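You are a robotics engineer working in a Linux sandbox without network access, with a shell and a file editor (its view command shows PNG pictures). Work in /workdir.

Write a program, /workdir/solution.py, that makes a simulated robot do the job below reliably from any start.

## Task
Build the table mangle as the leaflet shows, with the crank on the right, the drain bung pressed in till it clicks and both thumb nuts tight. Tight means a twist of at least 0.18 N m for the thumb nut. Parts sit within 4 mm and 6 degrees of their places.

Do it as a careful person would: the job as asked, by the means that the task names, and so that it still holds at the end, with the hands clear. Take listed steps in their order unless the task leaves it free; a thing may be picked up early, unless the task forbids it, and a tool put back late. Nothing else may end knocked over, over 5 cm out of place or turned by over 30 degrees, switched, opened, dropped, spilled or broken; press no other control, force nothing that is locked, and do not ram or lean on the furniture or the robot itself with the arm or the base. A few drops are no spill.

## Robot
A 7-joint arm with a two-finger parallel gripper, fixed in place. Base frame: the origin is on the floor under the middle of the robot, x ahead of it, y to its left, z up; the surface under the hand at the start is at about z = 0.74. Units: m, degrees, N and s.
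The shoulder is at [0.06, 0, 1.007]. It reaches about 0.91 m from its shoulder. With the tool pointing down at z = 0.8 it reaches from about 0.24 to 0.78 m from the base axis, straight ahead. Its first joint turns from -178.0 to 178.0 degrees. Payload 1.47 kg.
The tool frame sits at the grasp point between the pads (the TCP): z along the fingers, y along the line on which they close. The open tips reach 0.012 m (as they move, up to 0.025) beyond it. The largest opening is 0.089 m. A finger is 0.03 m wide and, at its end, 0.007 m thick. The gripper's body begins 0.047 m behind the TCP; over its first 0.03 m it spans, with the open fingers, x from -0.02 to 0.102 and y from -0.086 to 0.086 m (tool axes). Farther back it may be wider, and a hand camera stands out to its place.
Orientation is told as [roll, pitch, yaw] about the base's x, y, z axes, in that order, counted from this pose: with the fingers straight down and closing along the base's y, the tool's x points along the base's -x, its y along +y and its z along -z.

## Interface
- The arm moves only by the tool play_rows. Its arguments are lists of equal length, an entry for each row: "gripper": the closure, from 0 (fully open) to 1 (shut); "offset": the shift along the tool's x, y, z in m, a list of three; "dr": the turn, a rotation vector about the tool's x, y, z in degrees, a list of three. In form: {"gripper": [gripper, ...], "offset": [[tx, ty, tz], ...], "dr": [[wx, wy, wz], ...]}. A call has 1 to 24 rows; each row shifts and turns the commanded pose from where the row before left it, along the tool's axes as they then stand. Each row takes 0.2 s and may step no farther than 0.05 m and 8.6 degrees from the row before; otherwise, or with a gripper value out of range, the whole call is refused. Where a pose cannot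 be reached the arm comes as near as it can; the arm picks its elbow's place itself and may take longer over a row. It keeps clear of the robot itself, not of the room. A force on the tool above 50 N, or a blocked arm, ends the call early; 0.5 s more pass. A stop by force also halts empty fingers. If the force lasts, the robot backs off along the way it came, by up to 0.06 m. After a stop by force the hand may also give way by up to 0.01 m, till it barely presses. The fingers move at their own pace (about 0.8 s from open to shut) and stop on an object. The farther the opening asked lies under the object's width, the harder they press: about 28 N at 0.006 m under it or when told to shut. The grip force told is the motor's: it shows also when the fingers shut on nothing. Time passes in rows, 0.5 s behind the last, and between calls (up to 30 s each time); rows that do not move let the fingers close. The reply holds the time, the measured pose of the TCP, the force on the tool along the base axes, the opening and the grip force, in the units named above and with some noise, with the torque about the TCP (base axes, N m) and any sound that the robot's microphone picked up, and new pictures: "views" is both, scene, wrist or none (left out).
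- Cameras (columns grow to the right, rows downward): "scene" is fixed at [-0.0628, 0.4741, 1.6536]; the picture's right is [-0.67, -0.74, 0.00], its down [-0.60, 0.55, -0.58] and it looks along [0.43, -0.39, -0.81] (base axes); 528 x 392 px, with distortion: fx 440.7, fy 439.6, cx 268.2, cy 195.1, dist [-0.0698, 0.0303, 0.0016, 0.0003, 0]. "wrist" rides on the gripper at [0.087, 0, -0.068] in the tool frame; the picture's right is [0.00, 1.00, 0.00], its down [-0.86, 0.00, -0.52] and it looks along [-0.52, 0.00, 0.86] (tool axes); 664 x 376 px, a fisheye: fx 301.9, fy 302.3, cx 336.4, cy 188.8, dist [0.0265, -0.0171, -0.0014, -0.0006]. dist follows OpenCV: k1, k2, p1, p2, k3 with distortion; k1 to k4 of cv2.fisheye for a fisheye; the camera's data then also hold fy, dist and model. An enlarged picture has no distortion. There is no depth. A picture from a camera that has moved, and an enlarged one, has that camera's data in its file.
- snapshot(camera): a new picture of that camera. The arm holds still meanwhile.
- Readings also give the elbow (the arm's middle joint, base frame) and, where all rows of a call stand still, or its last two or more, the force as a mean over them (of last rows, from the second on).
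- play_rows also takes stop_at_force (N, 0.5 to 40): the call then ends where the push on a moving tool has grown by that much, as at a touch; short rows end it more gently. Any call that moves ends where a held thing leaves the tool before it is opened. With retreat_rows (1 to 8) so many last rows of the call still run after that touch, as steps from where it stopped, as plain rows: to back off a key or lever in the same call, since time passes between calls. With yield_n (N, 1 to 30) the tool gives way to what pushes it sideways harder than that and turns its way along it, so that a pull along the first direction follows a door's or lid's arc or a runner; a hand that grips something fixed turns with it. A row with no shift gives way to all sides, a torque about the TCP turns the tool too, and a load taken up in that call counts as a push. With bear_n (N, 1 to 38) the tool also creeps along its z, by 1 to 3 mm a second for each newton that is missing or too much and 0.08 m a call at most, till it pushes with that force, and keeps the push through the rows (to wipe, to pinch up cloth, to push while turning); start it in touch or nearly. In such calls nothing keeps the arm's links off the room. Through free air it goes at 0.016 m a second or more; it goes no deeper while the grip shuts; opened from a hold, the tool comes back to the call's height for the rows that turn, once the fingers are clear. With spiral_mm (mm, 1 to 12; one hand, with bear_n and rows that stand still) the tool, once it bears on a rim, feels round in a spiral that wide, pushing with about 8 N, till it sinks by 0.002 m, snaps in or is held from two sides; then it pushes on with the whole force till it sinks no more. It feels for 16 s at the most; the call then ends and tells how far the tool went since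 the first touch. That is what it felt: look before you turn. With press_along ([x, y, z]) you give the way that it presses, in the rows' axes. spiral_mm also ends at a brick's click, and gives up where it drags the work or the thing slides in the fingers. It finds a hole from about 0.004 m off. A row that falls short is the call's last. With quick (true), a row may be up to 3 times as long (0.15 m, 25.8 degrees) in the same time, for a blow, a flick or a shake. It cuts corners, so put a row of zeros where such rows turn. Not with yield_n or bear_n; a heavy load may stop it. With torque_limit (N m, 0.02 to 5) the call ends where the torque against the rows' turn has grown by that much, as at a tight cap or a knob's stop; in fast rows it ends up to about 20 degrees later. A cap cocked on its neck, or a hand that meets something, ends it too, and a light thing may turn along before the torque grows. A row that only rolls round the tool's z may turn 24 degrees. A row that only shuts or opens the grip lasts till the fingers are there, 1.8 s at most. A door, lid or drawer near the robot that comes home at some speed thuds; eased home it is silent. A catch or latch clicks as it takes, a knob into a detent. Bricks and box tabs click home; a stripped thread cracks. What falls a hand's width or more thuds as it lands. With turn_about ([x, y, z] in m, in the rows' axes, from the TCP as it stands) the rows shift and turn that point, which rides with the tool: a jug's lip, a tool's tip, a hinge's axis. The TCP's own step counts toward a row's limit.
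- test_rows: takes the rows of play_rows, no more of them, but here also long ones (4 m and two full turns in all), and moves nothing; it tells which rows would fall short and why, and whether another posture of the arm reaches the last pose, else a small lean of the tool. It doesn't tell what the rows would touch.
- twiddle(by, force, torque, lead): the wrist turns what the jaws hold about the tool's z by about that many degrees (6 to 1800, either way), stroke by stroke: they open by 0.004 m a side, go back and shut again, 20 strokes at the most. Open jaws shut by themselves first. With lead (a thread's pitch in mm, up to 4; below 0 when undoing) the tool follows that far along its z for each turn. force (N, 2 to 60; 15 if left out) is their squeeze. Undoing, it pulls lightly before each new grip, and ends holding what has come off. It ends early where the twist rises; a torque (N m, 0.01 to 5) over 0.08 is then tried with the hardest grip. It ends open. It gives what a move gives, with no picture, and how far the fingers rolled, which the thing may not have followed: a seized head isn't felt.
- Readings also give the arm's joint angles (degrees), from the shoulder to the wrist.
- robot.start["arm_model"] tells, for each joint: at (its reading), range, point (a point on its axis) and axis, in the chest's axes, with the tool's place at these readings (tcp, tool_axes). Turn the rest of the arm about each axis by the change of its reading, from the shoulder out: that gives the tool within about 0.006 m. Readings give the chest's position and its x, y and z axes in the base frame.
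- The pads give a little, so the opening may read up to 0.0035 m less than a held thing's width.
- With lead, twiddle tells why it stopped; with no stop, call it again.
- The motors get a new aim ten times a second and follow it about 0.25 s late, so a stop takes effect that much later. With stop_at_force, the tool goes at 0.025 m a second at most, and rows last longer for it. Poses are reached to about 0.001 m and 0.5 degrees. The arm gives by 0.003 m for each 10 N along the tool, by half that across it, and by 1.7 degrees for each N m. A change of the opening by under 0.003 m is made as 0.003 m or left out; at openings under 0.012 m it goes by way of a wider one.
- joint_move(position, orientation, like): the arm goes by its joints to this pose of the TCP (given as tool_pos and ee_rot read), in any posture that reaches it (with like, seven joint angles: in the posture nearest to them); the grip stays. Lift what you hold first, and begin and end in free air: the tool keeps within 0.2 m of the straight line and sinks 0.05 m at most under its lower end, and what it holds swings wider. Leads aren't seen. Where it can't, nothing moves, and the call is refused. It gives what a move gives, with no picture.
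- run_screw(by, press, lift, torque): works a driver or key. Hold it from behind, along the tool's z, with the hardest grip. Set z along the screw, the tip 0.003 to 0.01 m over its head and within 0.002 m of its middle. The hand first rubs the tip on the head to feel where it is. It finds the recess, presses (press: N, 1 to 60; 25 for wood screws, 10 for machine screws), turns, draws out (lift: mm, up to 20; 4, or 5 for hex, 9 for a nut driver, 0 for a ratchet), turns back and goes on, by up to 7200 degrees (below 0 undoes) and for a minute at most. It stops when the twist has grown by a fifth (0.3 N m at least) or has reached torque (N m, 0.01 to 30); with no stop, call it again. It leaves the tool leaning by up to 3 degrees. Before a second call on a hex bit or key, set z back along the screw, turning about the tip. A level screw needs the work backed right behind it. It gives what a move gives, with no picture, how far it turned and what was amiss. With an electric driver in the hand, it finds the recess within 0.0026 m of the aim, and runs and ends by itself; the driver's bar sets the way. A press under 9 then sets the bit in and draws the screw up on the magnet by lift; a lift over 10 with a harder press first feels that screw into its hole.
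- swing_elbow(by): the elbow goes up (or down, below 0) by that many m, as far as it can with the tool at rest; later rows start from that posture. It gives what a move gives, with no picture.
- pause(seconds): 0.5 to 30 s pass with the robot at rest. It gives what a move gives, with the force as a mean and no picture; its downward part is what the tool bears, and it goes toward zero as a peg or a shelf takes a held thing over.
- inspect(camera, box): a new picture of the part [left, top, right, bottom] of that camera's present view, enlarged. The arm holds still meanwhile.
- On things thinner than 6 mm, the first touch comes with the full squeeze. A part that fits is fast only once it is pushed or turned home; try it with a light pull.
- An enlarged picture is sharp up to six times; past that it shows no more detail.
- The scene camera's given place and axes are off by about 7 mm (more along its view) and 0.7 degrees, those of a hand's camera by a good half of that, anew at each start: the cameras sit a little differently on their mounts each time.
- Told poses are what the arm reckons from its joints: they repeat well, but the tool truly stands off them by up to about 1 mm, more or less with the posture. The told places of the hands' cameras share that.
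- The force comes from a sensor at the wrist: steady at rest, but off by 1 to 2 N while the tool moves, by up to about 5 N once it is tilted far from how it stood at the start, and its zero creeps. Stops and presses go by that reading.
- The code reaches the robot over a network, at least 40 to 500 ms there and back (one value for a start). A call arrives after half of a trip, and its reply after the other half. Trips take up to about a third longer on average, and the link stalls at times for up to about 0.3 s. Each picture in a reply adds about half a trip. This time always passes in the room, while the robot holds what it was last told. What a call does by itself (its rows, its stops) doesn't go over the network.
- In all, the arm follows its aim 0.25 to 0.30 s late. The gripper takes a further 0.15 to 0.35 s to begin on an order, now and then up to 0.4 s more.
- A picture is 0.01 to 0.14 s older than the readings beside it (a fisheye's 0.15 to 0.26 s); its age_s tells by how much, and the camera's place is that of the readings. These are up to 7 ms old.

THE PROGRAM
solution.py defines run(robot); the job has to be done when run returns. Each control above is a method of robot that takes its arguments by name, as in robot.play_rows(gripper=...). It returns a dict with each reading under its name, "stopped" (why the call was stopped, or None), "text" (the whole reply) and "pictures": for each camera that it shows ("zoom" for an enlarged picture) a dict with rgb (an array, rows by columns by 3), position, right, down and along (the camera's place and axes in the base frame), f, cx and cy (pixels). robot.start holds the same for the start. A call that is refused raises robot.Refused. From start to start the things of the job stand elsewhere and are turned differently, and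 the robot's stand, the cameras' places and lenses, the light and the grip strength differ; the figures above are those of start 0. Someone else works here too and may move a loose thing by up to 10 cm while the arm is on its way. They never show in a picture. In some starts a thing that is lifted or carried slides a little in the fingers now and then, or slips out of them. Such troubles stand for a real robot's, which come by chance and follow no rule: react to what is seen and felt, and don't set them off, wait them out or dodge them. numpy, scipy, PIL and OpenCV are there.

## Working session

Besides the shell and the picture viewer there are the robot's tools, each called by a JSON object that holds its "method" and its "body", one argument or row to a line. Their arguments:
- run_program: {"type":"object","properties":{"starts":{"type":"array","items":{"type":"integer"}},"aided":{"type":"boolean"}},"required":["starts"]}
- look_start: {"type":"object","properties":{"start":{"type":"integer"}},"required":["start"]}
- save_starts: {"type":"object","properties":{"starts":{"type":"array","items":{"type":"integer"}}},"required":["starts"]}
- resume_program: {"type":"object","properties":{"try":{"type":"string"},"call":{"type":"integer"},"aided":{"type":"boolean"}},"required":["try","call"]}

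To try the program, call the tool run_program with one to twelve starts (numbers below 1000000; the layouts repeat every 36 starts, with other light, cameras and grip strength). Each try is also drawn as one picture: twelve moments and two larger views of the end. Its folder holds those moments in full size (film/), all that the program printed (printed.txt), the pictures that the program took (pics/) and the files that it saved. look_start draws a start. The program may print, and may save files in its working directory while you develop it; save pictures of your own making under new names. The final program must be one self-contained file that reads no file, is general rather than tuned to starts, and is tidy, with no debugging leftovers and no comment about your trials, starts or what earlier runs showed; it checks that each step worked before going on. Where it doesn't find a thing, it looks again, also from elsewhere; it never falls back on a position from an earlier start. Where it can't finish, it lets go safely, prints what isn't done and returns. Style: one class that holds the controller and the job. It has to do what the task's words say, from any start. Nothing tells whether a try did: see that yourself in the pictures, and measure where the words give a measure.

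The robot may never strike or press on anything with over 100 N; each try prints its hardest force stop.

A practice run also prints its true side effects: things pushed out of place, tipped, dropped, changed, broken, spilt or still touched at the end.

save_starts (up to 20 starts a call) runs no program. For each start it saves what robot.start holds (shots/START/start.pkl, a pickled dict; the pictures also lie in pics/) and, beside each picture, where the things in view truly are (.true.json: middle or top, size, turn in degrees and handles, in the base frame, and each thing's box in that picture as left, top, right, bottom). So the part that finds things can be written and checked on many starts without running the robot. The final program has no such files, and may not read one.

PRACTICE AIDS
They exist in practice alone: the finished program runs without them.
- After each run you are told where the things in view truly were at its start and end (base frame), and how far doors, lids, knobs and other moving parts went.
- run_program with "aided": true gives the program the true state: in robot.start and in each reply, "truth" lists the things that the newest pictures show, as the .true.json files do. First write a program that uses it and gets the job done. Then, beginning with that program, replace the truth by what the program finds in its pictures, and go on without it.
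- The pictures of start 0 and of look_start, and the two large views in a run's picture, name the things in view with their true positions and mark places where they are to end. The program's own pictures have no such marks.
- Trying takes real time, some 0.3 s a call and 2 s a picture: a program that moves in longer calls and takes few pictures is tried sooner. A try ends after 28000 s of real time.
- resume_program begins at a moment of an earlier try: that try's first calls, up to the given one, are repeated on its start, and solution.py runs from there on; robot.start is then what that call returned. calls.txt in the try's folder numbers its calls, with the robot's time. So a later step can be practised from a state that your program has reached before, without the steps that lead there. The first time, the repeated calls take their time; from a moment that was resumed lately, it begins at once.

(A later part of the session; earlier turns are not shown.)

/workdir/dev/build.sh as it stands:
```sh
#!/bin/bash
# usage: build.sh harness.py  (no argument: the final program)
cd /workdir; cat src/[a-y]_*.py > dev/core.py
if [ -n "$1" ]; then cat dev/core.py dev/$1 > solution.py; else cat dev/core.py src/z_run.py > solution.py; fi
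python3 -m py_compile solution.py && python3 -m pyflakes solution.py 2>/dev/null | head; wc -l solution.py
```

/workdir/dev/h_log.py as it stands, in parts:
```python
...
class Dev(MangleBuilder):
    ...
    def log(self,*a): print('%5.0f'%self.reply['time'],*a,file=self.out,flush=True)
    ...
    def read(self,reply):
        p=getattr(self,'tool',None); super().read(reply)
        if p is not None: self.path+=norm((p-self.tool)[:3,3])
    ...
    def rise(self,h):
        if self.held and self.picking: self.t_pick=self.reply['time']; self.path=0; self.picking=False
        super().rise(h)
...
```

```bash
cd /workdir; sed -n 1,340p src/e_class.py
```

```text
# ---------------------------------------------------------------- the controller and the job

SECOND_TRIES = ((0, 0), (0, 0), (0, 1), (0, -1), (1.5, 0), (-1.5, 0))
NUT_TWIST = 0.27
CARRY_HEIGHT = 55.0
TRIES = 8


class MangleBuilder:
    """The controller and the job. A step that goes wrong raises RuntimeError and is tried again."""

    def __init__(self, robot):
        self.robot = robot
        self.heard = ""
        self.read(robot.start)
        self.aim = self.tool
        self.opening = FULL_OPENING
        self.wide = view_of(robot.start["pictures"]["wrist"])
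        self.camera = inv(self.tool) @ self.wide.pose
        self.hand = model_of(hand_solids(), 3)
        self.forearm = model_of(forearm_solids(), 8)
        self.frame_model = model_of(frame_solids(), 2)
        self.neighbours = model_of(neighbour_solids(), 6)
        self.crank = model_of(crank_solids(), 1.5)
        self.crank_room = model_of(crank_room_solids(), 6)
        self.kinds = kit()
        self.frame = None
        self.parts = []
        self.stands = []
        self.misses = []
        self.snags = []
        self.held = None

    # ------------------------------------------------------------ moving

    def read(self, reply):
        self.reply = reply
        self.tool = shift(*np.array(reply["tool_pos"]) * 1000)
        self.tool[:3, :3] = Rotation.from_euler("xyz", reply["ee_rot"], degrees=True).as_matrix()
        self.tool = self.tool @ spin("y", 180)
        self.heard += str(reply.get("heard", ""))
        self.gap = reply["finger_gap"] * 1000
        self.force = np.array(reply.get("mean force", reply["ft_force"]))

    def play(self, *poses, pace=45.0, still=0, **options):
        """Goes straight through the poses, pace mm a row; gives why it was stopped, if it was."""
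        rows = []
        for pose in poses:
            change = inv(self.aim) @ pose
            turn = turn_of(change)
            count = int(np.ceil(max(norm(change[:3, 3]) / pace, norm(turn) / 8, 0.1)))
            rows += [(twist(-turn * k / count)[:3, :3] @ change[:3, 3] / count / 1000, turn / count)
                     for k in range(count)]
            self.aim = pose
        rows += [(np.zeros(3), np.zeros(3))] * still
        for first in range(0, len(rows), 24):
            batch = rows[first:first + 24]
            self.read(self.robot.play_rows(gripper=[1 - self.opening / FULL_OPENING] * len(batch),
                                           offset=[row[0].tolist() for row in batch],
                                           dr=[row[1].tolist() for row in batch], **options))
            if self.reply["stopped"]:
                self.aim = self.tool
                return self.reply["stopped"]
        return None

    def move(self, *poses, pace=45.0, still=0):
        """A move through free air, which has to arrive."""
        stopped = self.play(*poses, pace=pace, still=still)
        self.check_load()
        miss = inv(self.aim) @ self.tool
        if stopped or norm(miss[:3, 3]) > 6 or norm(turn_of(miss)) > 3:
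            self.aim = self.tool
            raise RuntimeError(stopped or "the arm fell short")

    def bodies(self, tool, gap=None):
        """The hand and what it holds, at a tool pose."""
        gap = self.gap if gap is None else gap
        load = [(self.held.kind.model, tool @ self.held.in_hand)] if self.held else []
        return [(self.hand, tool), (fingers_model(round(max(gap, 0))), tool), *load]

    def things(self, *but):
        """The frame and the parts whose places are known."""
        return [(self.frame_model, self.frame)] + [
            (part.kind.model, part.pose) for part in self.parts
            if part is not self.held and not any(part is other for other in but)]

    def obstacles(self, *but):
        return [*self.things(*but), (self.neighbours, self.frame)]

    def lifted(self, tool, floor, margin):
        """The tool pose raised till the hand and its load are over the floor height and clear of things."""
        low = lowest_point(self.bodies(tool)) - BOARD_HEIGHT
        obstacles, height = self.obstacles(), max(low, floor)
        while height < 225 and clearance(self.bodies(within_reach(shift(z=height - low) @ tool)),
                                         obstacles, margin) < margin:
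            height += 20
        return shift(z=height - low) @ tool

    def travel(self, goal, still=0, margin=20.0):
        """Crosses to the goal no higher than it has to, leaving and arriving straight up and down."""
        self.aim = start = self.tool
        turn = norm(turn_of(inv(start) @ goal))
        floor, spacing = (CARRY_HEIGHT, 30) if self.held else (100, 40)
        if norm(goal[:2, 3] - start[:2, 3]) < 40 and turn < 30:
            floor, margin = 0, min(clearance(self.bodies(end), self.obstacles(), margin) for end in (start, goal)) - 2
        level = blend(start, goal, 2 + int(max(norm(goal[:3, 3] - start[:3, 3]) / spacing, turn / 7.5)))
        lifts = np.array([self.lifted(pose, floor, margin)[2, 3] - pose[2, 3] for pose in level])
        heights = np.array([pose[2, 3] for pose in level])
        needed = np.maximum(heights, maximum_filter1d((heights + lifts) * (lifts > 0), 3))
        arch = np.minimum(np.maximum.accumulate(needed), np.maximum.accumulate(needed[::-1])[::-1])
        way = [within_reach(shift(z=rise) @ pose) for rise, pose in zip(arch - heights, level)]
        self.move(*way, goal, pace=49, still=still)

    def bring(self, goal, margin=20.0):
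        """Carries the held part to the goal. Rather than over the work, it goes low round its back."""
        model = self.held.kind.model
        here, there = (apply(inv(self.frame) @ tool @ self.held.in_hand, model.middle) for tool in (self.tool, goal))
        side, back = np.sign(here[0]), 100 + 0.4 * self.gap
        if abs(here[0]) > 125 and side * there[0] < 50:
            stops = [side * (140 + model.radius)] * int(here[1] < 90) + [1.4 * there[0]]
            for x in stops:
                stop = shift(*self.frame[:3, :3] @ ((x, back, 0) - there)) @ goal
                self.travel(within_reach(self.lifted(stop, CARRY_HEIGHT, 20)))
        self.travel(goal, 3, margin)

    def settle(self, goal, tolerance=0.6):
        """Brings the measured pose onto the goal. Each try comes in anew, which frees the joints' friction."""
        self.move(goal, pace=20, still=2)
        aside = shift(*2 * unit(np.cross(UP, goal[:3, 3])) + 2 * UP)
        for _ in range(4):
            miss = inv(self.tool) @ goal
            if norm(goal[:2, 3] - self.tool[:2, 3]) < tolerance and norm(miss[:3, 3]) < 1 and norm(turn_of(miss)) < 0.3:
                return
            aim = self.aim @ shift(*0.7 * miss[:3, 3]) @ twist(0.7 * turn_of(miss))
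            self.move(aside @ aim, aside @ aim, aim, still=2)

    def sink(self, depth, force=5.0, pace=4.0, up=UP):
        """Goes straight down till it has gone the depth or meets the force; gives the depth left."""
        start = self.tool[:3, 3]
        stopped = self.play(shift(*-depth * up) @ self.aim, pace=pace, stop_at_force=force)
        self.check_load()
        return depth - (start - self.tool[:3, 3]) @ up if stopped else 0.0

    def rise(self, height, up=UP):
        self.move(within_reach(shift(*height * up) @ self.aim), pace=15)

    def set_opening(self, opening):
        self.opening = float(np.clip(opening, 0, FULL_OPENING))
        self.play(self.aim)
        self.play(still=2)

    def check_load(self):
        """Notes a part that has left the fingers."""
        if self.held and self.gap < self.held.width - 4:
            part, self.held = self.held, None
            part.pose = self.tool @ part.in_hand
            self.lose(part)
            raise RuntimeError(f"the {part.kind.name} slipped out of the fingers")

    def get_ready(self, azimuth):
        """Brings the arm, high over the table, into its plain elbow-up posture."""
        self.play(within_reach(shift(z=max(0, 1110 - self.tool[2, 3])) @ self.tool))
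        place = apply(spin("z", azimuth), [0.4, 0, 1.11])
        self.read(self.robot.joint_move(position=place.tolist(), orientation=[0, 0, wrap(azimuth + 180)],
                                        like=[azimuth, *READY_JOINTS[1:]]))
        self.aim = self.tool

    # ------------------------------------------------------------ looking

    def picture(self, point, radius):
        """An enlarged picture from the hand's camera of what is within the radius of the point."""
        local = apply(inv(self.tool @ self.camera), point)
        half = np.clip(self.wide.focal[0] * np.arctan(radius / norm(local)), 120, self.wide.size[1] / 2 - 1)
        spot = np.clip(pixels(self.wide, local), half, self.wide.size - half)
        box = [int(edge) for edge in (*(spot - half), *(spot + half))]
        view = view_of(self.robot.inspect(camera="wrist", box=box)["pictures"]["zoom"])
        view.pose = self.tool @ self.camera
        view.fingers = [(fingers_model(round(max(self.gap, 0))), self.tool)]
        return view

    def look(self, point, turn=0.0, lean=-10.0, distance=330.0, radius=240.0, insist=False):
        """Looks at a point from above, the camera turned by about that much from the far side."""
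        choices = []
        for less, more, farther in product((1,) if insist else (1, 0.75, 0.5), range(-30, 31, 10), (0, 40, 80)):
            hand = hand_at(bearing_of(point) + turn * less, lean + more)
            tool = shift(*point - apply(hand, CAMERA_PLACE + (distance + farther) * CAMERA_AXIS)) @ hand
            choices.append((60 * strain(tool) ** 4 + abs(more) + 40 * (1 - less) + farther / 3, tool))
        for _, tool in sorted(choices, key=lambda choice: choice[0]):
            if clearance(self.bodies(tool), self.obstacles(), 25) >= 25:
                self.travel(tool, still=3)
                return self.picture(point, radius)
        raise RuntimeError("there is no room to look from")

    def spot_frame(self, view):
        """The frame's rough pose, its back away from the robot, from one wide picture."""
        spots = np.array(list(product(range(200, 900, 15), range(-600, 601, 15), [BOARD_HEIGHT + 13])))
        red = paint_at(view, "red", project(view, spots)[None], 3)[0]
        guesses = []
        for _ in range(3):
            spot = spots[red.argmax()]
            red[norm(spots - spot, axis=1) < 80] = 0
            for turn in (-30, 0, 30):
                pose = shift(*spot[:2], BOARD_HEIGHT) @ spin("z", bearing_of(spot) - 90 + turn)
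                guesses.append(search(self.frame_model, pose, [view], (50, 50, 0, 0, 0, 20), paint="red", rounds=6))
        return max(guesses, key=lambda guess: guess[1])[0]

    def find_frame(self, scene):
        """Finds the frame and, from several sides of it, the hand camera's mounting error.

        Gives the views, or nothing if they do not bear out what the scene picture suggested.
        """
        self.frame = self.spot_frame(view_of(scene))
        self.get_ready(bearing_of(self.frame[:3, 3]))
        views = []
        for x, turn, lean in ((0, 0, -20), (-30, 85, 0), (-120, 0, 0), (120, 0, 0), (30, -85, 0)):
            views.append(self.look(apply(self.frame, [x, 0, 70]), turn, lean, 340))
            spread = (45, 45, 0, 0, 0, 5) if len(views) == 1 else (10, 10, 0, 0, 0, 2)
            self.frame, _ = search(self.frame_model, self.frame, views, spread, paint="red", rounds=6)
        found = fit(self.frame_model, self.frame, views, (10, 10, 0.5, 0, 0, 3),
                    reaches=(16, 12, 9, 7, 5, 4, 3, 3), mount_doubt=(4, 4, 8, 0.7, 0.7, 0.7))
        if found.support < 0.4:
            return None
        self.frame, self.camera = found.pose, inv(self.tool) @ views[-1].pose
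        return views

    def survey(self):
        """Finds the frame and the parts; if the frame does not show, the arm makes way for a new picture."""
        scene = self.robot.start["pictures"]["scene"]
        for azimuth in (-70, 70, 0):
            views = self.find_frame(scene)
            if views:
                self.find_parts(views)
                self.stands = [(part.kind.model, part.pose) for part in self.parts if not part.kind.small]
                return
            self.get_ready(azimuth)
            scene = self.robot.snapshot(camera="scene")["pictures"]["scene"]
        raise RuntimeError("the frame was not found")

    # ------------------------------------------------------------ keeping track of the parts

    def forget(self, part):
        self.parts = [other for other in self.parts if other is not part]

    def lose(self, part):
        """Forgets a part that may have fallen, but for where to start looking."""
        self.forget(part)
        part.kind.lost_at = apply(part.pose, part.kind.model.middle)

    def missing(self, kind):
        return kind.count - sum(part.kind is kind for part in self.parts)

    def match(self, kind, spot, turn, views, fallen):
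        """The best way to lay a kind of part over what the views show round a spot.

        A part that has fallen may lie any way up, and tilted too.
        """
        blockers = self.things()
        views = sorted(views, key=lambda view: norm(project(view, spot) / view.size - 0.5)
                       - unhidden(view, spot + block((-9, 9), (-9, 9), [0]), blockers).sum())[:3]
        rise, roll, pitch = kind.slack
        if kind.small:
            spread = (7, 7, 7 * fallen, 0, 0, 18)
        else:
            spread = (35, 20, 20, 25, 12, 8) if fallen else (35, 15, rise / 2, roll, pitch, 7)
        guesses = []
        for rest in kind.rests if fallen or kind.name == "bung" else kind.rests[:1]:
            period = kind.period if abs(rest[2, 2]) > 0.9 or not kind.small else 360
            for more in range(0, period or 1, 30 if kind.small else 180):
                axes = spin("z", bearing_of(self.frame[:3, 0]) + turn + more)
                pose = shift(*spot) @ axes @ shift(*-apply(rest, kind.core)) @ rest
                if not fallen:
                    pose[2, 3] += apply(rest - kind.rests[0], kind.core)[2]
                guesses.append(search(kind.model, pose, views, spread, blockers, axes, kind.paint,
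                                      rounds=3 if kind.small else 7))
        guesses = [pose for pose, _ in sorted(guesses, key=lambda guess: -guess[1])[:3 + 2 * fallen]]
        doubt = 2 if kind.small else 4
        finds = [self.sight(kind, pose, views, blockers, doubt, (3, 0, 0) if fallen and kind.small else kind.slack)
                 for pose in guesses]
        for pose in guesses if fallen else ():
            tilted = self.sight(kind, pose, views, blockers, 2 * doubt, (12, 50, 50) if kind.small else (12, 20, 8))
            finds.append(self.sight(kind, tilted.pose, views, blockers, 2, (3, 6, 6 if kind.small else 2)))
            finds[-1].merit -= 0.06 * kind.small
        best = max(finds, key=lambda found: found.merit)
        best.pose = righted(kind, best.pose) if fallen else best.pose
        return best

    def sight(self, kind, pose, views, blockers, doubt, slack=None):
        """Measures a part that lies within about the doubt (mm) and the slack of a pose."""
        rise, roll, pitch = slack or kind.slack
        axes = spin("z", bearing_of(pose[:3, 0]))
        turn = np.degrees(0.8 * doubt / kind.model.radius)
        pose, score = search(kind.model, pose, views, (doubt, doubt, rise / 2, roll / 2, pitch / 2, turn),
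                             blockers, axes, kind.paint, rounds=4)
        found = fit(kind.model, pose, views, (doubt, doubt, 0.4 + rise, min(roll, 8), min(pitch, 8), turn),
                    blockers, axes)
        found.merit = score * found.support
        return found

    def ground(self, beyond):
        """A grid on the board, the frame's base and the pan, and with beyond also on the table round them."""
        x, y = np.meshgrid(np.arange(-399.0, 400 + 120 * beyond, 3), np.arange(-138.0, 187 + 60 * beyond, 3))
        pan = any(part.placed and part.kind.name == "pan" for part in self.parts)
        z = np.select([pan & (abs(x) < 86) & (abs(y) < 41), (abs(x) < 125) & (abs(y - 4) < 64), (x < 400) & (y < 187)],
                      [17, 13, 0], -9)
        return apply(self.frame, np.dstack([x, y, z]))

    def likely_spots(self, kind, views, fallen):
        """Where the views show the kind's paint. A fallen part may also lie up on something."""
        rest = kind.rests[2 if fallen and kind.name == "guard" else 0]
        grid = self.ground(fallen) + (apply(rest, kind.core)[2] + kind.slack[0] / 2) * UP
        count, things, spots = 10 if kind.small else 2, self.things(), []
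        for height in range(0, 190, 20 if kind.small else 36) if fallen else (0,):
            for score, spot, turn in paint_spots(views, kind, rest, grid + height * UP, things, count):
                gap = min(distance_to(model, apply(inv(pose), [spot]), 200) for model, pose in things)
                if height == 0 or 2 < gap < kind.model.radius:
                    spots.append((score + 0.1 * (height == 0), spot, turn))
        return [spot[1:] for spot in sorted(spots, key=lambda spot: -spot[0])[:count + 2 * fallen]]

    def take_stock(self, views, kinds, fallen=False):
        """Adds the missing parts of these kinds that the views show."""
        for kind in sorted(filter(self.missing, kinds), key=lambda kind: -kind.size.prod()):
            finds = []
            for spot, turn in self.likely_spots(kind, views, fallen):
                if sum(found.merit > 0.65 for found in finds) < self.missing(kind):
                    finds.append(self.match(kind, spot, turn, views, fallen))
            for found in sorted(finds, key=lambda found: -found.merit):
                free = clearance([(kind.model, found.pose)], self.things(), 1) > -2.5 - 2.5 * fallen
                misled = sum(other is kind and norm((pose - found.pose)[:3, 3]) < 15 for other, pose in self.misses)
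                if found.merit > 0.42 + 0.05 * misled and free and self.missing(kind):
                    self.parts.append(Record(kind=kind, pose=found.pose, placed=False, fallen=fallen, views=[]))

    def look_round(self, point, distance, radius):
        return [self.look(point, turn, lean, distance, radius) for turn, lean in ((85, 0), (0, -25), (-85, 0))]

    def find_parts(self, views=(), sweeps=6):
        """Looks where parts were lost and then over the board, from side after side, till none is missing."""
        kinds = list(self.kinds.values())
        for kind in filter(self.missing, kinds):
            if kind.lost_at is not None:
```

```bash
cd /workdir; sed -n 341,680p src/e_class.py
```

```text
                spot = np.array([*kind.lost_at[:2], BOARD_HEIGHT + 60])
                views, kind.lost_at = [*self.look_round(spot, 330, 220), self.look(spot, 0, 20, 330, 220)], None
                self.review(views[1])
                self.take_stock(views, [kind], fallen=True)
        sides = ((0, -10), (70, -10), (-70, -10), (0, -35), (100, 5), (-100, 5))
        for sweep, (turn, lean) in enumerate(sides[:sweeps]):
            if not any(map(self.missing, kinds)):
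                return
            for x in (-270, 0, 270):
                views = [*views[-7:], self.look(apply(self.frame, [x, 20, 10]), turn, lean)]
                self.review(views[-1])
            self.take_stock(views, kinds)
            if sweep:
                self.take_stock(views, kinds, fallen=True)

    def examine(self, part):
        """Looks closely at a fallen part from three sides to learn just how it lies."""
        kind = part.kind
        middle = apply(part.pose, kind.core)
        views = self.look_round(middle, 200 + kind.model.radius, 30 + kind.model.radius)
        self.forget(part)
        found = self.match(kind, middle, bearing_of((inv(self.frame) @ part.pose)[:3, 0]), views, True)
        if found.merit < 0.35:
            self.misses.append((kind, part.pose))
        else:
            self.parts.append(Record(kind=kind, pose=found.pose, placed=False, fallen=False, views=views))

    def review(self, view):
        """Checks the loose parts that the view shows against it, and forgets those that are gone."""
        for part in [part for part in self.parts if not part.placed]:
            middle = apply(part.pose, part.kind.model.middle)
            if unhidden(view, middle + block((-12, 12), (-12, 12), [0]), self.things(part)).all():
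                part.views = [] if part.kind.small else [*part.views[-2:], view]
                if self.sight(part.kind, part.pose, [view], self.things(part), 2).merit < 0.3:
                    self.misses.append((part.kind, part.pose))
                    self.forget(part)

    def tell_ends(self, part):
        """Looks at a part's side from near, and turns its pose end for end if its mark says so."""
        kind = part.kind
        middle = apply(part.pose, kind.model.middle)
        turn = (bearing_of(part.pose[:3, 2]) - bearing_of(middle)) % 180 - 90 if abs(part.pose[2, 2]) < 0.7 else 0
        view = self.look(middle, turn, -10, 200 + kind.model.radius, kind.model.radius + 25, insist=True)
        blockers, guesses = self.things(part), []
        for pose in (part.pose, part.pose @ kind.flip):
            pose = self.sight(kind, pose, [view], blockers, 4).pose
            guesses.append((search(kind.mark, pose, [view], (1, 1, 0, 0, 0, 0), blockers)[1], pose))
        part.pose = max(guesses, key=lambda guess: guess[0])[1]

    # ------------------------------------------------------------ choosing grips

    def room(self, tool, gaps, part, pose):
        """The least gap round the hand, at these openings, on its way down to a part at a pose."""
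        others = self.obstacles(part)
        models = [self.hand, *(fingers_model(round(min(gap, FULL_OPENING))) for gap in gaps)]
        floor = min(self.frame[2, 3] + 1, lowest_point([(part.kind.model, pose)]))
        if lowest_point([(model, tool) for model in models]) < floor + 1:
            return 0
        room = clearance([(self.hand, tool)], [(part.kind.model, pose)], 10)
        room = clearance([(self.forearm, forearm_pose(tool))], others, room)
        for rise in (0, 15, 40, 80):
            room = clearance([(model, shift(*rise * way_out(tool)) @ tool) for model in models], others, room)
            if room < 0:
                break
        return room

    def snagged(self, tool):
        """How often the fingers have met something on their way down to about this tool pose."""
        return sum(norm((snag - tool)[:2, 3]) < 15 and tool[2, 3] < snag[2, 3] + 1
                   and abs(snag[:3, 1] @ tool[:3, 1]) > 0.9 for snag in self.snags)

    def best_way(self, part, poses, grip, most_lift=0.0):
        """Of these equal poses of a part, the one where the hand holds it with the least trouble.

        The part may stay up to most_lift above the pose if the hand has no room lower down.
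        """
        best, gaps = Record(cost=np.inf), (grip.width - 1, grip.width + 2 * grip.play)
        for toil, pose in sorted(((effort(pose @ grip.pose), pose) for pose in poses), key=lambda pair: pair[0]):
            if toil > 12 or toil + 1.5 > best.cost:
                break
            for lift in np.linspace(most_lift, 0, 1 + int(3 * most_lift ** 0.4)):
                raised = shift(z=lift) @ pose
                room = self.room(raised @ grip.pose, gaps, part, raised)
                if room < min(2, 0.8 + most_lift / 40):
                    break
                cost = toil + 4 * lift / max(most_lift, 1) + 8 / room + 6 * self.snagged(raised @ grip.pose)
                if cost < best.cost:
                    best = Record(cost=cost, pose=pose, lift=lift)
        return best

    def plan(self, parts, seats, grips, most_lift=0.0):
        """The part, the grip and the ways to take it up and to put it on one of the seats that cost least."""
        best = Record(cost=np.inf)
        for grip in sorted(grips, key=lambda grip: grip.cost):
            takes = [(self.best_way(part, twins(part.kind, part.pose), grip), part)
                     for part in parts if grip.cost < best.cost]
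            take, part = min(takes, key=lambda pair: pair[0].cost, default=(best, None))
            if grip.cost + take.cost < best.cost:
                poses = [pose for seat in seats for pose in twins(part.kind, self.frame @ seat)]
                put = self.best_way(part, [pose for pose in poses if abs((pose @ grip.pose)[2, 1]) < 0.3],
                                    grip, most_lift)
                if grip.cost + take.cost + put.cost < best.cost:
                    best = Record(cost=grip.cost + take.cost + put.cost, part=part, grip=grip, take=take.pose,
                                  seat=inv(self.frame) @ put.pose, lift=put.lift)
        return best if np.isfinite(best.cost) else None

    def free_spots(self, part):
        """Spots of the board with room for a part, the handiest first."""
        middle, reach = apply(part.pose, part.kind.model.middle), part.kind.model.radius + 30
        spots = [spot for spot in apply(self.frame, block(range(-360, 361, 30), range(-115, 151, 30), [0]))
                 if all(distance_to(model, apply(inv(pose), [spot + 5 * UP]), reach) >= reach
                        for model, pose in [*self.obstacles(part), *self.stands, (self.crank_room, self.frame)])]
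        return sorted(spots, key=lambda spot: norm(spot - middle) + abs(norm(spot[:2]) - 480))

    def plan_move(self, part, grips):
        """A way to put a part where one of the grips can take it, or one that tips it toward upright."""
        kind, spots = part.kind, self.free_spots(part)[:30]
        ways = [(grip.cost - 30 * grip.tips + self.best_way(part, [part.pose], grip).cost, grip)
                for grip in (moving_grips(kind, part.pose) if kind.small else ())]
        for _, grip in sorted((way for way in ways if way[0] < np.inf), key=lambda way: way[0])[:4]:
            onward = [(twin @ other.pose, other) for other in grips for twin in twins(kind, np.eye(4))]
            onward = [(pose, other) for pose, other in onward if abs((grip.rest @ pose)[2, 1]) < 0.1
                      and lowest_point([(self.hand, grip.rest @ pose),
                                        (fingers_model(round(other.width)), grip.rest @ pose)]) > 1][:2]
            onward = onward or [(other.pose, other) for other in moving_grips(kind, grip.rest) if other.tips][:4]
            onward = onward or [(grip.pose, grip)]
            puts = [(effort(put @ grip.pose) + effort(put @ pose) + rank / 20, put, pose, other)
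                    for rank, spot in enumerate(spots) for turn in range(0, 360, 20)
                    for put in [shift(*spot) @ spin("z", turn) @ grip.rest] for pose, other in onward]
            for cost, put, pose, other in sorted(puts, key=lambda put: put[0])[:300]:
                if (cost < 12 and self.room(put @ pose, (other.width, other.width + 16), part, put) > 4
                        and self.room(put @ grip.pose, (grip.width, grip.width + 12), part, put) > 4):
                    return Record(part=part, grip=grip, take=part.pose, put=put)
        raise RuntimeError(f"the hand has no room to take the {kind.name}")

    # ------------------------------------------------------------ taking and putting

    def pick(self, plan):
        """Takes the planned part, after a last look at it from just above."""
        part, grip, kind = plan.part, plan.grip, plan.part.kind
        self.opening = min(grip.width + 2 * grip.play, FULL_OPENING)
        up = way_out(plan.take @ grip.pose)
        depth = (extent(kind.model, plan.take, up)[1]
                 - extent(fingers_model(round(grip.width)), plan.take @ grip.pose, up)[0])
        self.travel(within_reach(shift(*(depth + 35) * up) @ plan.take @ grip.pose), still=3)
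        view = self.picture(apply(plan.take, kind.model.middle), kind.model.radius + 14)
        found = self.sight(kind, plan.take, [view], self.things(part), 3)
        if found.merit < 0.25 or found.firm < 0.2:
            self.forget(part)
            raise RuntimeError(f"the {kind.name} is not where it was")
        if part.views:
            found = self.sight(kind, found.pose, [view, *part.views], self.things(part), 1.5)
        part.pose, part.views = found.pose, []
        goal = part.pose @ grip.pose
        self.settle(shift(*(depth + 4) * up) @ goal, 0.4 if grip.play < 3 else 0.8)
        if self.sink((self.tool - goal)[:3, 3] @ up, up=up) > max(2, 0.3 * depth):
            self.snags.append(self.tool)
            self.rise(depth + 20, up)
            self.lose(part)
            raise RuntimeError(f"the fingers met something at the {kind.name}")
        self.set_opening(grip.width - 8)
        if not -4 < self.gap - grip.width < 2.5:
            self.set_opening(grip.width + 2 * grip.play)
            self.rise(depth + 20, up)
            self.lose(part)
            raise RuntimeError(f"the fingers missed the {kind.name}")
        part.width, part.in_hand = self.gap, inv(self.tool) @ part.pose
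        part.in_hand = self.squared(part, grip)
        self.held, part.home = part, part.pose
        self.rise(30, unit(up + UP))

    def squared(self, part, grip):
        """The part's pose in the hand once the pads have centred and squared it."""
        across = (part.in_hand @ grip.pose)[:3, 1]
        pivot = shift(*apply(part.in_hand @ grip.pose, [0, 0, tip_reach(grip.width)]))
        pose = nudged(part.in_hand, pivot, [0, 0, 0, *swing(across, np.array([0.0, 1, 0]))])
        return shift(y=-pivot[1, 3]) @ pose

    def check_hold(self, view):
        """Measures where the held part sits in the hand; it may have slid down or swung."""
        part, kind = self.held, self.held.kind
        pose, blockers = self.tool @ part.in_hand, self.things()
        axes = shift(*apply(self.tool, [0, 0, tip_reach(self.gap) - 6])) @ spin("z", bearing_of(self.tool[:3, 1]) - 90)
        found = fit(kind.model, pose, [view], (0.05, 0.5, 1, 0.1, 0.1, 0.2), blockers, axes, (10, 7, 5, 4, 3))
        swings = 0 if kind.name == "spring" else 12 if kind.small else 7
        slid, _ = search(kind.model, pose, [view], (0, 0.5, 10, 0, swings, 0), blockers, axes, kind.paint, rounds=7)
        slid = fit(kind.model, slid, [view], (0.3, 0.5, 1.5, 0.3, swings / 4, 0.3), blockers, axes)
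        self.slid = slid, found
        if slid.support > found.support + 0.15:
            found = slid
        if found.support > 0.35:
            part.in_hand = inv(self.tool) @ found.pose
        return found

    def check_frame(self, view):
        """Measures the frame anew; it stands loose on the board."""
        blockers = [(part.kind.model, self.tool @ part.in_hand if part is self.held else part.pose)
                    for part in self.parts]
        found = fit(self.frame_model, self.frame, [view], (1, 1, 0.4, 0, 0, 0.1), blockers, self.frame,
                    reaches=(9, 7, 5, 4, 3))
        if found.support > 0.45 and found.count > 80:
            for part in self.parts:
                if part.placed:
                    part.pose = found.pose @ inv(self.frame) @ part.pose
            self.frame = found.pose
        return found

    def let_go(self, opening, rise):
        if self.held:
            self.held.pose = self.tool @ self.held.in_hand
        self.held = None
        self.set_opening(opening)
        self.rise(rise)

    def set_down(self, pose):
        """Sets the held part down gently at a pose on the board."""
        part = self.held
        self.travel(shift(z=25) @ pose @ inv(part.in_hand), still=3)
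        self.check_hold(self.picture(apply(self.tool @ part.in_hand, part.kind.model.middle),
                                     part.kind.model.radius + 14))
        self.settle(shift(z=14) @ pose @ inv(part.in_hand))
        self.sink(17, force=3, pace=2)
        self.let_go(self.gap + 8, 45)
        part.pose = pose

    def move_aside(self, part, grips=()):
        plan = self.plan_move(part, grips)
        self.pick(plan)
        self.set_down(plan.put)

    def loose(self, kind):
        return [part for part in self.parts if part.kind is kind and not part.placed]

    def fetch(self, kind, seats, grips, most_lift):
        """Finds a loose part of the kind and takes it in a grip that suits one of the seats."""
        for _ in range(8):
            if self.missing(kind):
                self.find_parts()
            if not self.loose(kind):
                raise RuntimeError(f"the {kind.name} was not found")
            count = len(self.parts)
            for part in self.loose(kind):
                if part.fallen:
                    self.examine(part)
            if len(self.parts) == count:
                middles = [apply(part.pose, kind.model.middle) for part in self.loose(kind)]
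                self.review(self.look(np.mean(middles, axis=0)))
            if len(self.parts) < count:
                self.find_parts(sweeps=2)
                continue
            if kind.flip is not None:
                self.tell_ends(self.loose(kind)[0])
            plan = self.plan(self.loose(kind), seats, grips, most_lift)
            if plan:
                self.pick(plan)
                return plan
            self.move_aside(self.loose(kind)[0], grips)
        raise RuntimeError(f"the {kind.name} could not be taken")

    def line_up(self):
        """Measures the held part and the frame under it in one picture."""
        part = self.held
        view = self.picture(apply(self.tool @ part.in_hand, part.kind.model.middle) - 10 * UP,
                            part.kind.model.radius + 30)
        self.check_hold(view)
        self.check_frame(view)

    def insert(self, plan, entry, slack=1.5, force=6.0, margin=20.0):
        """Lowers the held part to its seat, which it first can touch from the entry height over it."""
        part = plan.part
        self.bring(within_reach(shift(z=entry + 14) @ self.frame @ plan.seat @ inv(part.in_hand)), margin)
        for aside in SECOND_TRIES:
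            self.line_up()
            goal = self.frame @ shift(*aside) @ plan.seat @ inv(part.in_hand)
            self.settle(shift(z=entry + 3) @ goal, 0.45)
            beyond = 0.0 if plan.lift else 2.0
            if self.sink(self.tool[2, 3] - goal[2, 3] - plan.lift + beyond, force) < beyond + slack:
                return
            self.move(shift(z=goal[2, 3] + entry + 14 - self.aim[2, 3]) @ self.aim, pace=10, still=3)
        raise RuntimeError(f"the {part.kind.name} does not go in")

    def release(self, plan, rise):
        """Leaves the held part at its seat and draws the hand up."""
        self.let_go(plan.grip.width + 2 * plan.grip.play, rise)
        plan.part.pose, plan.part.placed = self.frame @ plan.seat, True

    def seated(self, kind, seat):
        """The part of the kind that is taken to be at the seat, if there is one."""
        spot = apply(self.frame @ seat, kind.model.middle)
        return next((part for part in self.parts
                     if part.kind is kind and norm(apply(part.pose, kind.model.middle) - spot) < 12), None)

    def sight_seat(self, kind, seat):
        """Looks at a seat and measures a part of the kind there."""
        view = self.look(apply(self.frame @ seat, kind.model.middle), -85 * int(seat[0, 3] / POST_X), 5,
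                         220 + kind.model.radius, 45 + kind.model.radius)
        self.check_frame(view)
        blockers = self.things(self.seated(kind, seat))
        pose, score = search(kind.model, self.frame @ seat, [view], (2, 2, 0, 0, 0, 1), blockers, paint=kind.paint)
        found = fit(kind.model, pose, [view], (1, 1, 0.5, 0.5, 0.5, 0.5), blockers)
        found.off = norm(apply(found.pose, kind.model.middle) - apply(self.frame @ seat, kind.model.middle))
        found.merit = score * found.support
        return found

    def check_seat(self, kind, seat):
        """Gives the part of the kind that is seen to sit at the seat, if one does."""
        found, part = self.sight_seat(kind, seat), self.seated(kind, seat)
        least_merit, most_off = {"spring": (0.2, 6), "nut": (0.18, 2.5)}.get(kind.name, (0.4, 3))
        if found.merit > least_merit and found.off < most_off:
            self.forget(part)
            kind.lost_at = None
            self.parts.append(Record(kind=kind, pose=found.pose if kind.name == "pan" else self.frame @ seat,
                                     placed=True))
            return self.parts[-1]
        if part and part.placed:
            self.lose(part)
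        return None

    def install(self, name, seat, grips, put, most_lift=0.0, aims=None):
        """Gets a part of that name onto its seat by means of put, unless it is seen there already.

        aims are the poses that the hand has to be able to hold it in, if not the seat itself.
        """
        kind = self.kinds[name]
        part = (self.missing(kind) or self.seated(kind, seat)) and self.check_seat(kind, seat)
        if not part:
            put(self.fetch(kind, aims or [seat], grips, most_lift))
            part = self.check_seat(kind, seat)
        if not part:
            raise RuntimeError(f"the {name} is not in its place")
        return part

    def clear_hand(self):
        """Puts back what the hand holds and straightens the arm over the table."""
        self.aim = self.tool
        if self.held:
            self.set_down(self.held.home)
        self.play(within_reach(shift(z=40) @ self.tool), pace=10)
        self.get_ready(bearing_of(self.frame[:3, 3]))
```

```bash
cd /workdir; cat src/f_job.py src/z_run.py; cat dev/h_log.py
```

```text
    # ------------------------------------------------------------ the leaflet's steps

    def fit_plainly(self, name, seat, grips, entry, slack=1.5, most_lift=0.0, guided=None, rise=40):
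        """Installs a part that goes straight down onto its seat; from the height guided on, it cannot stray."""
        def put(plan):
            self.insert(plan, entry, slack if guided is None else guided - plan.lift)
            self.release(plan, rise)
        return self.install(name, seat, grips, put, most_lift)

    def fit_pan(self):
        """The pan comes in from behind, over the guard's sockets and between the posts."""
        def slide_in(plan):
            self.insert(plan, 28, margin=4)
            self.release(plan, 40)

        grips = [grip_of((x * ahead, 0, 2.5 + abs(lean) / 4), heading, lean, 86, 1.4, abs(x + 26) / 5)
                 for (heading, ahead), x, lean in product(((0, 1), (180, -1)), (-26, -32), (0, -10, 10))]
        self.install("pan", shift(z=13.3), grips, slide_in, 3)

    def fit_bung(self):
        """The bung topples easily, so a steeply leaning hand takes it as it lies and sets it in."""
        pan = next(part for part in self.parts if part.kind.name == "pan")
        seat = inv(self.frame) @ pan.pose @ shift(*DRAIN, -0.5)
        bung = self.fit_plainly("bung", seat, [grip_of((7, 0, 13.5), 0, 33, 17, 2.5)], 4, 2.5, 3, rise=25)
        self.press_bung(bung)
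        if not self.check_seat(bung.kind, seat) or "snap" not in self.heard:
            raise RuntimeError("the bung has not clicked home")

    def press_bung(self, bung):
        """Presses the bung home with an edge of the shut finger tips, leaning away from the post."""
        pushes = []
        for lean in (15, 25, 35):
            push = grip_of((0, 0, 26), 0, lean, 0, 0)
            push.pose = push.pose @ shift(x=-15)
            way = self.best_way(bung, twins(bung.kind, bung.pose), push)
            if way.cost < np.inf:
                pushes.append((way.cost + push.cost, way.pose @ push.pose))
        if not pushes:
            raise RuntimeError("the hand has no room to press the bung")
        goal = min(pushes, key=lambda push: push[0])[1]
        self.set_opening(0)
        self.travel(shift(z=12) @ goal)
        self.settle(shift(z=7) @ goal, 0.8)
        for force in (22, 18, 10):
            self.sink(self.tool[2, 3] - goal[2, 3] + 3 + force / 3, force, pace=1.5)
            if "snap" in self.heard:
                break
        self.rise(30)

    def fit_bearing(self, side):
        """The hand has no room far down the posts, so the bearing slides the last of the way."""
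        grips = [grip_of((0, y, 16), 90, lean, 25, play, abs(y) / 8 + 4 - play)
                 for y, lean, play in product((0, -6, 6), (0, -10, 10, -20, 20), (4, 2.5))]
        self.fit_plainly("bearing", shift(side * POST_X, 0, 50), grips, POST_TOP - 50,
                         most_lift=64, guided=95, rise=100)

    def fit_roller(self, name, height, rolls):
        """Sets a roller into the slots; the hand may take it from any of these angles round its axis."""
        def lower(plan):
            self.insert(plan, POST_TOP + 15 - height, 2.5)
            self.release(plan, 60)

        grips = []
        for roll, (heading, ahead), x, z, lean in product(rolls, ((0, 1), (180, -1)), (-26, 0), (-18, -10),
                                                          range(-20, 21, 10)):
            grips.append(grip_of((x * ahead, 0, z), heading, lean, 44, 5, abs(x + 26) / 10 + (z + 18) / 2))
            grips[-1].pose = spin("x", -roll) @ grips[-1].pose
        seats = [shift(z=height) @ spin("x", roll) for roll in rolls]
        return self.install(name, seats[0], grips, lower, aims=seats)

    def fit_crank_roller(self):
        for part in [part for part in self.parts if part.kind.small and not part.placed]:
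            if clearance([(part.kind.model, part.pose)], [(self.crank_room, self.frame)], 1) < 1:
                self.move_aside(part)
        roller = self.fit_roller("crank roller", 69, range(-20, 340, 20))
        for _ in range(3):
            angle = self.crank_angle(roller)
            if abs(angle) < 4 or abs(angle) > 115:
                return
            self.lower_crank(angle)

    def crank_angle(self, roller):
        """Looks how far the handle stands from hanging straight down; toward the back is positive."""
        view = self.look(apply(self.frame, [150, 0, 50]), -85, 20, 260, 90)
        blockers, guesses = self.things(roller), []
        for angle in range(-180, 180, 15):
            pose = self.frame @ shift(z=69) @ spin("x", angle - 90)
            guesses.append(search(self.crank, pose, [view], (2, 0, 0, 9, 0, 0), blockers, self.frame @ shift(z=69),
                                  rounds=3))
        roller.pose = max(guesses, key=lambda guess: guess[1])[0]
        handle = (inv(self.frame) @ roller.pose)[:3, 1]
        return np.degrees(np.arctan2(handle[1], -handle[2]))

    def lower_crank(self, angle):
        """Eases the handle down with the shut fingers till it hangs as in the leaflet."""
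        side = np.sign(angle)
        hand = spin("y", 12) @ hand_at(90) @ shift(z=-tip_reach(0))
        way = [self.frame @ shift(162, side * (21 + CRANK_RADIUS * np.sin(turn)), 62 - CRANK_RADIUS * np.cos(turn)) @ hand
               for turn in np.radians(np.linspace(abs(angle) + 20, 0, 7))]
        self.set_opening(0)
        self.travel(shift(z=20) @ way[0])
        self.play(*way, pace=5, stop_at_force=8)
        self.move(shift(*15 * side * self.frame[:3, 1]) @ self.aim, pace=8)
        self.rise(70)

    def fit_plain_roller(self):
        self.fit_roller("plain roller", 113, (0, -25, 25))

    def fit_block(self, side):
        grips = [grip_of((0, y, 14), 90, lean, 25, play, abs(y) / 4 + 4 - play)
                 for y, lean, play in product((0, -6, 6), (0, -10, 10, -20, 20), (4, 2.5))]
        self.fit_plainly("block", shift(side * POST_X, 0, 124), grips, POST_TOP - 124, most_lift=4, guided=20, rise=60)

    def fit_spring(self, side):
        grips = [grip_of((x, 0, 16.5), 0, lean, 15.6, 3, abs(x) / 4) for x, lean in product((0, -5, 5), (0, -8, 8))]
        self.fit_plainly("spring", shift(side * POST_X, 0, 148), grips, POST_TOP - 148, most_lift=7.7)

    def fit_bar(self):
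        grips = [grip_of((x, 0, z + abs(lean) / 4), 0, lean, 56, 4, abs(x) / 5 + (z + 5) / 2)
                 for x, z, lean in product((0, 15, -15, 30, -30), (-5, 2), range(-40, 41, 10))]
        self.fit_plainly("bar", shift(z=POST_TOP), grips, STUD_TOP - POST_TOP)

    def fit_nut(self, side):
        def screw_on(plan):
            self.insert(plan, STUD_TOP - 190, 2, force=4)
            self.held = None
            plan.part.pose, plan.part.placed = self.frame @ seat, True
            self.tighten()
            self.rise(40)

        seat = shift(side * POST_X, side * STUD_Y, POST_TOP + 12)
        grips = [grip_of((0, 0, 4), 0, 0, 29.5, play, 4 - play) for play in (4, 2.5)]
        self.install("nut", seat, grips, screw_on, aims=[shift(z=7) @ seat])

    def tighten(self):
        """Turns the nut between the fingers till it is tight."""
        for _ in range(3):
            self.read(self.robot.twiddle(by=1800, force=15, torque=NUT_TWIST, lead=1.0))
            self.aim, self.opening = self.tool, self.gap
            if "torque asked for" in str(self.reply["stopped"]):
                return
        raise RuntimeError("the nut does not tighten")

    def fit_guard(self):
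        """The bar is in an upright hand's way, so the guard enters leaning back and slides home."""
        def slip_in(plan):
            def tool_at(x, y, z, lean, drawn=0):
                guard = shift(x, SLOT_Y + y, z) @ spin("x", -lean) @ shift(z=drawn) @ inv(behind) @ plan.seat
                return self.frame @ guard @ inv(plan.part.in_hand)

            self.bring(tool_at(0, 20, 48, 15))
            for x, y in SECOND_TRIES:
                self.move(tool_at(0, 0, 47, 15), pace=10, still=3)
                self.line_up()
                self.settle(tool_at(x, y, 43, 14), 0.35)
                self.play(tool_at(x, y - 0.7, 33, 11.5), pace=2, stop_at_force=5)
                self.check_load()
                if (inv(self.frame) @ self.tool @ plan.part.in_hand)[2, 3] < 36:
                    break
            else:
                raise RuntimeError("the guard does not go in")
            self.held = None
            self.set_opening(12)
            plan.part.pose, plan.part.placed = self.frame @ seat, True
            drawn = 50 - apply(inv(plan.part.in_hand), [0, 0, tip_reach(self.gap)])[2]
            self.play(tool_at(x, y - 1, 33, 14, drawn), tool_at(x, y - 18, 35.5, 22, drawn),
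                      pace=3, still=3, stop_at_force=5)
            self.move(tool_at(x, y + 5, 80, 22, drawn), pace=10)

        seat, behind = shift(0, SLOT_Y, 13), shift(0, SLOT_Y + 27, 48) @ spin("x", -12)
        grips = [grip_of((x, 0, 35), 0, lean, 5, 3.5, abs(x) / 10) for x, lean in product((0, 25, -25), range(-20, 21, 10))]
        self.install("guard", seat, grips, slip_in, aims=[behind])

    def steps(self):
        return [("the drip pan", self.fit_pan, ()),
                ("the drain bung", self.fit_bung, ()),
                ("the left bearing", self.fit_bearing, (-1,)),
                ("the right bearing", self.fit_bearing, (1,)),
                ("the crank roller", self.fit_crank_roller, ()),
                ("the plain roller", self.fit_plain_roller, ()),
                ("the left pressure block", self.fit_block, (-1,)),
                ("the right pressure block", self.fit_block, (1,)),
                ("the left spring", self.fit_spring, (-1,)),
                ("the right spring", self.fit_spring, (1,)),
                ("the top bar", self.fit_bar, ()),
                ("the left thumb nut", self.fit_nut, (-1,)),
                ("the right thumb nut", self.fit_nut, (1,)),
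                ("the splash guard", self.fit_guard, ())]

    def persist(self, step, arguments):
        """Does a step, and after trouble puts things in order and does it again."""
        for attempt in range(TRIES):
            try:
                if attempt:
                    self.clear_hand()
                return step(*arguments)
            except (RuntimeError, self.robot.Refused) as trouble:
                print(f"Trouble: {trouble}.")
        raise RuntimeError("a step went wrong too often")

    def withdraw(self):
        """Leaves the hand empty and high over the table."""
        try:
            self.clear_hand()
        except (RuntimeError, self.robot.Refused) as trouble:
            print(f"Trouble while withdrawing: {trouble}.")

    def build(self):
        steps = self.steps()
        try:
            self.survey()
            while steps:
                self.persist(*steps[0][1:])
                del steps[0]
            print("The mangle is built.")
        except (RuntimeError, self.robot.Refused) as trouble:
            print(f"Stopped: {trouble}. Not done: {', '.join(name for name, _, _ in steps)}.")
        self.withdraw()


def run(robot):
    cv2.setNumThreads(1)
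    MangleBuilder(robot).build()

import pickle, time, traceback, sys
def fmt(T): return '[%s | %s]'%(' '.join('%.1f'%x for x in T[:3,3]),' '.join('%.1f'%x for x in turn_of(T)))
class Dev(MangleBuilder):
    npic=0; t_pick=0; path=0; slid=None
    def log(self,*a): print('%5.0f'%self.reply['time'],*a,file=self.out,flush=True)
    def F(self,T): return fmt(inv(self.frame)@T)
    def read(self,reply):
        p=getattr(self,'tool',None); super().read(reply)
        if p is not None: self.path+=norm((p-self.tool)[:3,3])
    def picture(self,point,radius):
        v=super().picture(point,radius); self.npic+=1; v.n=self.npic
        self.shots.append(dict(n=self.npic,pose=v.pose,tool=self.tool,gap=self.gap,frame=self.frame,held=self.held and (self.held.kind.name,self.held.in_hand),parts=[(p.kind.name,p.pose,p.placed) for p in self.parts if p is not self.held]))
        return v
    def play(self,*a,**k):
        s=super().play(*a,**k)
        t=self.reply['text']
        extra=[l for l in t.split('\n') if l.split(':')[0] not in ('time','tool_pos','ee_rot','ft_force','torque','finger_gap','grip_force','joint angles','elbow','chest position','chest axes','mean force',"joints allow a turn about the tool's z of") and 'as much as was asked' not in l]
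        if extra: self.log('   ROBOT',' / '.join(extra)[:200])
        return s
    def check_load(self):
        if self.held and self.gap<self.held.width-4: self.log('  SLIP',self.held.kind.name,'after %.1f s, %.0f mm'%(self.reply['time']-self.t_pick,self.path),self.F(self.tool@self.held.in_hand),'call',self.robot.n)
        super().check_load()
    def sink(self,depth,*a,**k):
        r=super().sink(depth,*a,**k); self.log('   sink %.1f left %.1f'%(depth,r),'F',self.force,self.held and self.F(self.tool@self.held.in_hand) or ''); return r
    def settle(self,goal,*a):
        t=self.reply['time'];super().settle(goal,*a)
        if norm(goal[:2,3]-self.tool[:2,3])>0.8: self.log('   settle',(goal[:3,3]-self.tool[:3,3]).round(1),round(self.reply['time']-t))
    def plan(self,*a,**k):
        t=time.time();p=super().plan(*a,**k)
        self.log('  plan',p and ('cost %.1f lift %.1f take %s grip %s'%(p.cost,p.lift,self.F(p.take),fmt(p.grip.pose))),'%.1fs'%(time.time()-t)); return p
    def plan_move(self,part,grips):
        t=time.time();p=super().plan_move(part,grips); self.log('  move aside',self.F(p.take),'->',self.F(p.put),'grip',fmt(p.grip.pose),'%.1fs'%(time.time()-t)); return p
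    def sight(self,*a,**k):
        f=super().sight(*a,**k); self.last=f; return f
    def rise(self,h):
        if self.held and self.picking: self.t_pick=self.reply['time']; self.path=0; self.picking=False
        super().rise(h)
    picking=False
    def pick(self,plan):
        self.picking=True; self.doom=None
        super().pick(plan); self.log('  picked pic',self.npic,'merit %.2f firm %.2f'%(self.last.merit,self.last.firm),'moved',fmt(inv(plan.take)@plan.part.pose),'gap %.1f'%self.gap,'F',self.force,'grip',self.reply['grip_force'])
        name=plan.part.kind.name
        if self.fresh and hasattr(plan,'seat') and self.rng.random()<DROPS.get(name,DROPS.get('*',0)):
            self.doom=self.rng.uniform(40,{'bung':200,'guard':450,'crank roller':850}.get(name,650)); self.fresh=False
    def set_opening(self,o):
        if self.opening<o and self.t_pick: self.log('   carried %.1f s %.0f mm'%(self.reply['time']-self.t_pick,self.path)); self.t_pick=0
        super().set_opening(o)
    def check_hold(self,view):
        h=self.held.in_hand;f=super().check_hold(view);m=shift(*self.held.kind.model.middle)
        d=inv(self.tool)@f.pose
        self.log('   hold',self.held.kind.name,'pic',view.n,'%.2f'%f.support,f.count,((d@m)[:3,3]-(h@m)[:3,3]).round(1),turn_of(d@inv(h)).round(1),'alt %.2f/%.2f'%(self.slid[1].support,self.slid[0].support),((inv(self.tool)@self.slid[0].pose@m)[:3,3]-(h@m)[:3,3]).round(1),turn_of(inv(self.tool)@self.slid[0].pose@inv(h)).round(0)); return f
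    def check_frame(self,view):
        F=self.frame;f=super().check_frame(view); self.log('   frame %.2f'%f.support,f.count,fmt(inv(F)@f.pose)); return f
    def tell_ends(self,part):
        super().tell_ends(part); self.log('  ends pic',self.npic,self.F(part.pose))
    def forget(self,part):
        if part and not part.placed: self.log('  FORGET',part.kind.name,self.F(part.pose),'pic',self.npic,'merit %.2f firm %.2f'%(self.last.merit,self.last.firm))
        super().forget(part)
    def sight_seat(self,kind,seat):
        f=super().sight_seat(kind,seat)
        self.log('  seat',kind.name,'pic',self.npic,'merit %.2f sup %.2f n %d off %.1f'%(f.merit,f.support,f.count,f.off),self.F(f.pose))
        if self.quick: f.merit=1; f.off=0; f.pose=self.frame@shift(z=7)@seat
        self.quick=False
        return f
    quick=False
    def tighten(self):
        if QUICK: self.set_opening(43); self.quick=True; return
        super().tighten(); self.log('  tight',self.F(self.tool),self.reply['text'][-300:].replace('\n',' / '))
    def crank_angle(self,r):
        a=super().crank_angle(r); self.log('  crank %.1f'%a,'pic',self.npic); return a
    def match(self,kind,spot,turn,views,fallen):
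        f=super().match(kind,spot,turn,views,fallen)
        if fallen and f.merit>0.3: self.log('    match',kind.name,'%.2f sup %.2f n %d'%(f.merit,f.support,f.count),self.F(f.pose),'pics',[v.n for v in views])
        return f
    doom=None
    def move(self,*poses,**k):
        if self.held and self.doom is not None:
            d=self.path; last=self.aim
            for i,p in enumerate(poses):
                d+=norm((p-last)[:3,3]); last=p
                if d>self.doom:
                    self.doom=None; o=self.opening; self.play(*poses[:max(i-1,0)] or [self.aim],pace=k.get('pace',45))
                    self.opening=min(self.gap+6,88.8); self.play(*poses[max(i-1,0):i+2],pace=k.get('pace',45)); self.play(still=1); self.log('  FORCED')
                    self.set_opening(max(o-6,0)); self.check_load(); return self.move(*poses[i+1:] or poses[-1:],**k)
        super().move(*poses,**k)
    def take_stock(self,views,kinds,*a,**k):
        t=time.time();n=len(self.parts);super().take_stock(views,kinds,*a,**k)
        self.log('  stock',a,k,[p.kind.name+self.F(p.pose) for p in self.parts[n:]] if n else len(self.parts),'missing',[k.name for k in kinds if self.missing(k)],'%.1fs'%(time.time()-t))
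    def survey(self):
        if RESUME:
            S=pickle.load(open('/workdir/runs/%s/state_%d.pkl'%RESUME,'rb')); self.robot.n=S.pop('n')
            self.parts=[Record(**dict(p,kind=self.kinds[p['kind']])) for p in S.pop('parts')]; self.__dict__.update(S)
            self.stands=[(self.kinds[n].model,p) for n,p in S['stands']]
        else: super().survey(); self.log('frame',fmt(self.frame),'camera',fmt(self.camera))
    def steps(self): return super().steps()[RESUME[1] if RESUME else 0:LAST]
    def persist(self,step,args):
        i=[s[1:] for s in MangleBuilder.steps(self)].index((step,args))
        names={id(k.model):n for n,k in self.kinds.items()}
        pickle.dump(dict(n=self.robot.n,parts=[dict(p.__dict__,kind=p.kind.name,views=[]) for p in self.parts],stands=[(names[id(m)],p) for m,p in self.stands],**{k:getattr(self,k) for k in ('frame','wide','camera','opening','aim','heard')}),open('state_%d.pkl'%i,'wb'))
        self.log('==',i,step.__name__,args,'call',self.robot.n,'real %.0f'%(time.time()-self.t0))
        self.fresh=True
        super().persist(step,args)
class Counted:
    def __init__(self,robot): self.r=robot; self.n=0; self.start=robot.start; self.Refused=robot.Refused
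    def __getattr__(self,name):
        def call(**k):
            self.n+=1; return getattr(self.r,name)(**k)
        return call
def run(robot):
    import builtins,resource; cv2.setNumThreads(1)
    robot=Counted(robot)
    b=Dev(robot); b.shots=[]; b.t0=time.time(); b.rng=np.random.default_rng(); b.out=open('log.txt','w')
    def say(*a,**k):
        if k: return builtins.print(*a,**k)
        b.log('SAY',*a,'pic',b.npic,'call',robot.n)
        if not str(a[0]).startswith('Trouble'): builtins.print(*a)
    globals()['print']=say
    try: b.build()
    except Exception: traceback.print_exc(file=sys.stdout); traceback.print_exc(file=b.out)
    pickle.dump(b.shots,open('shots.pkl','wb')); b.log('mem',resource.getrusage(resource.RUSAGE_SELF).ru_maxrss//1024,'cpu %.0f'%time.process_time()); b.out.close()
RESUME=None; LAST=99; QUICK=False; DROPS={}
```

```bash
cd /workdir; cat dev/ed.py; python3 - <<'E'
import re
p='dev/h_log.py'; s=open(p).read()
s=s.replace("def rise(self,h):","def rise(self,*h):").replace("super().rise(h)","super().rise(*h)")
s=s.replace("b.out=open('log.txt','w')","b.out=open('log.txt','w'); import os; b.log(os.getcwd())")
open(p,'w').write(s)
E
dev/build.sh h_log.py; echo "QUICK=True; DROPS={}" >> solution.py; free -m
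```

```text
def sub(f,a,b,n=1):
    f='/workdir/'+f; s=open(f).read(); assert s.count(a)>=1,(f,a); open(f,'w').write(s.replace(a,b) if n==0 else s.replace(a,b,n))
def cut(f,a,b,new):
    """replace from the start of a up to the start of b"""
    f='/workdir/'+f; s=open(f).read(); i=s.index(a); j=s.index(b,i+1) if b else len(s); open(f,'w').write(s[:i]+new+s[j:])
A,B,C,D,E,F,H='src/a_geometry.py','src/b_models.py','src/c_vision.py','src/d_arm.py','src/e_class.py','src/f_job.py','dev/h_log.py'
1749 solution.py
               total        used        free      shared  buff/cache   available
Mem:            3984         329        3318          13         558        3654
Swap:              0           0           0
```

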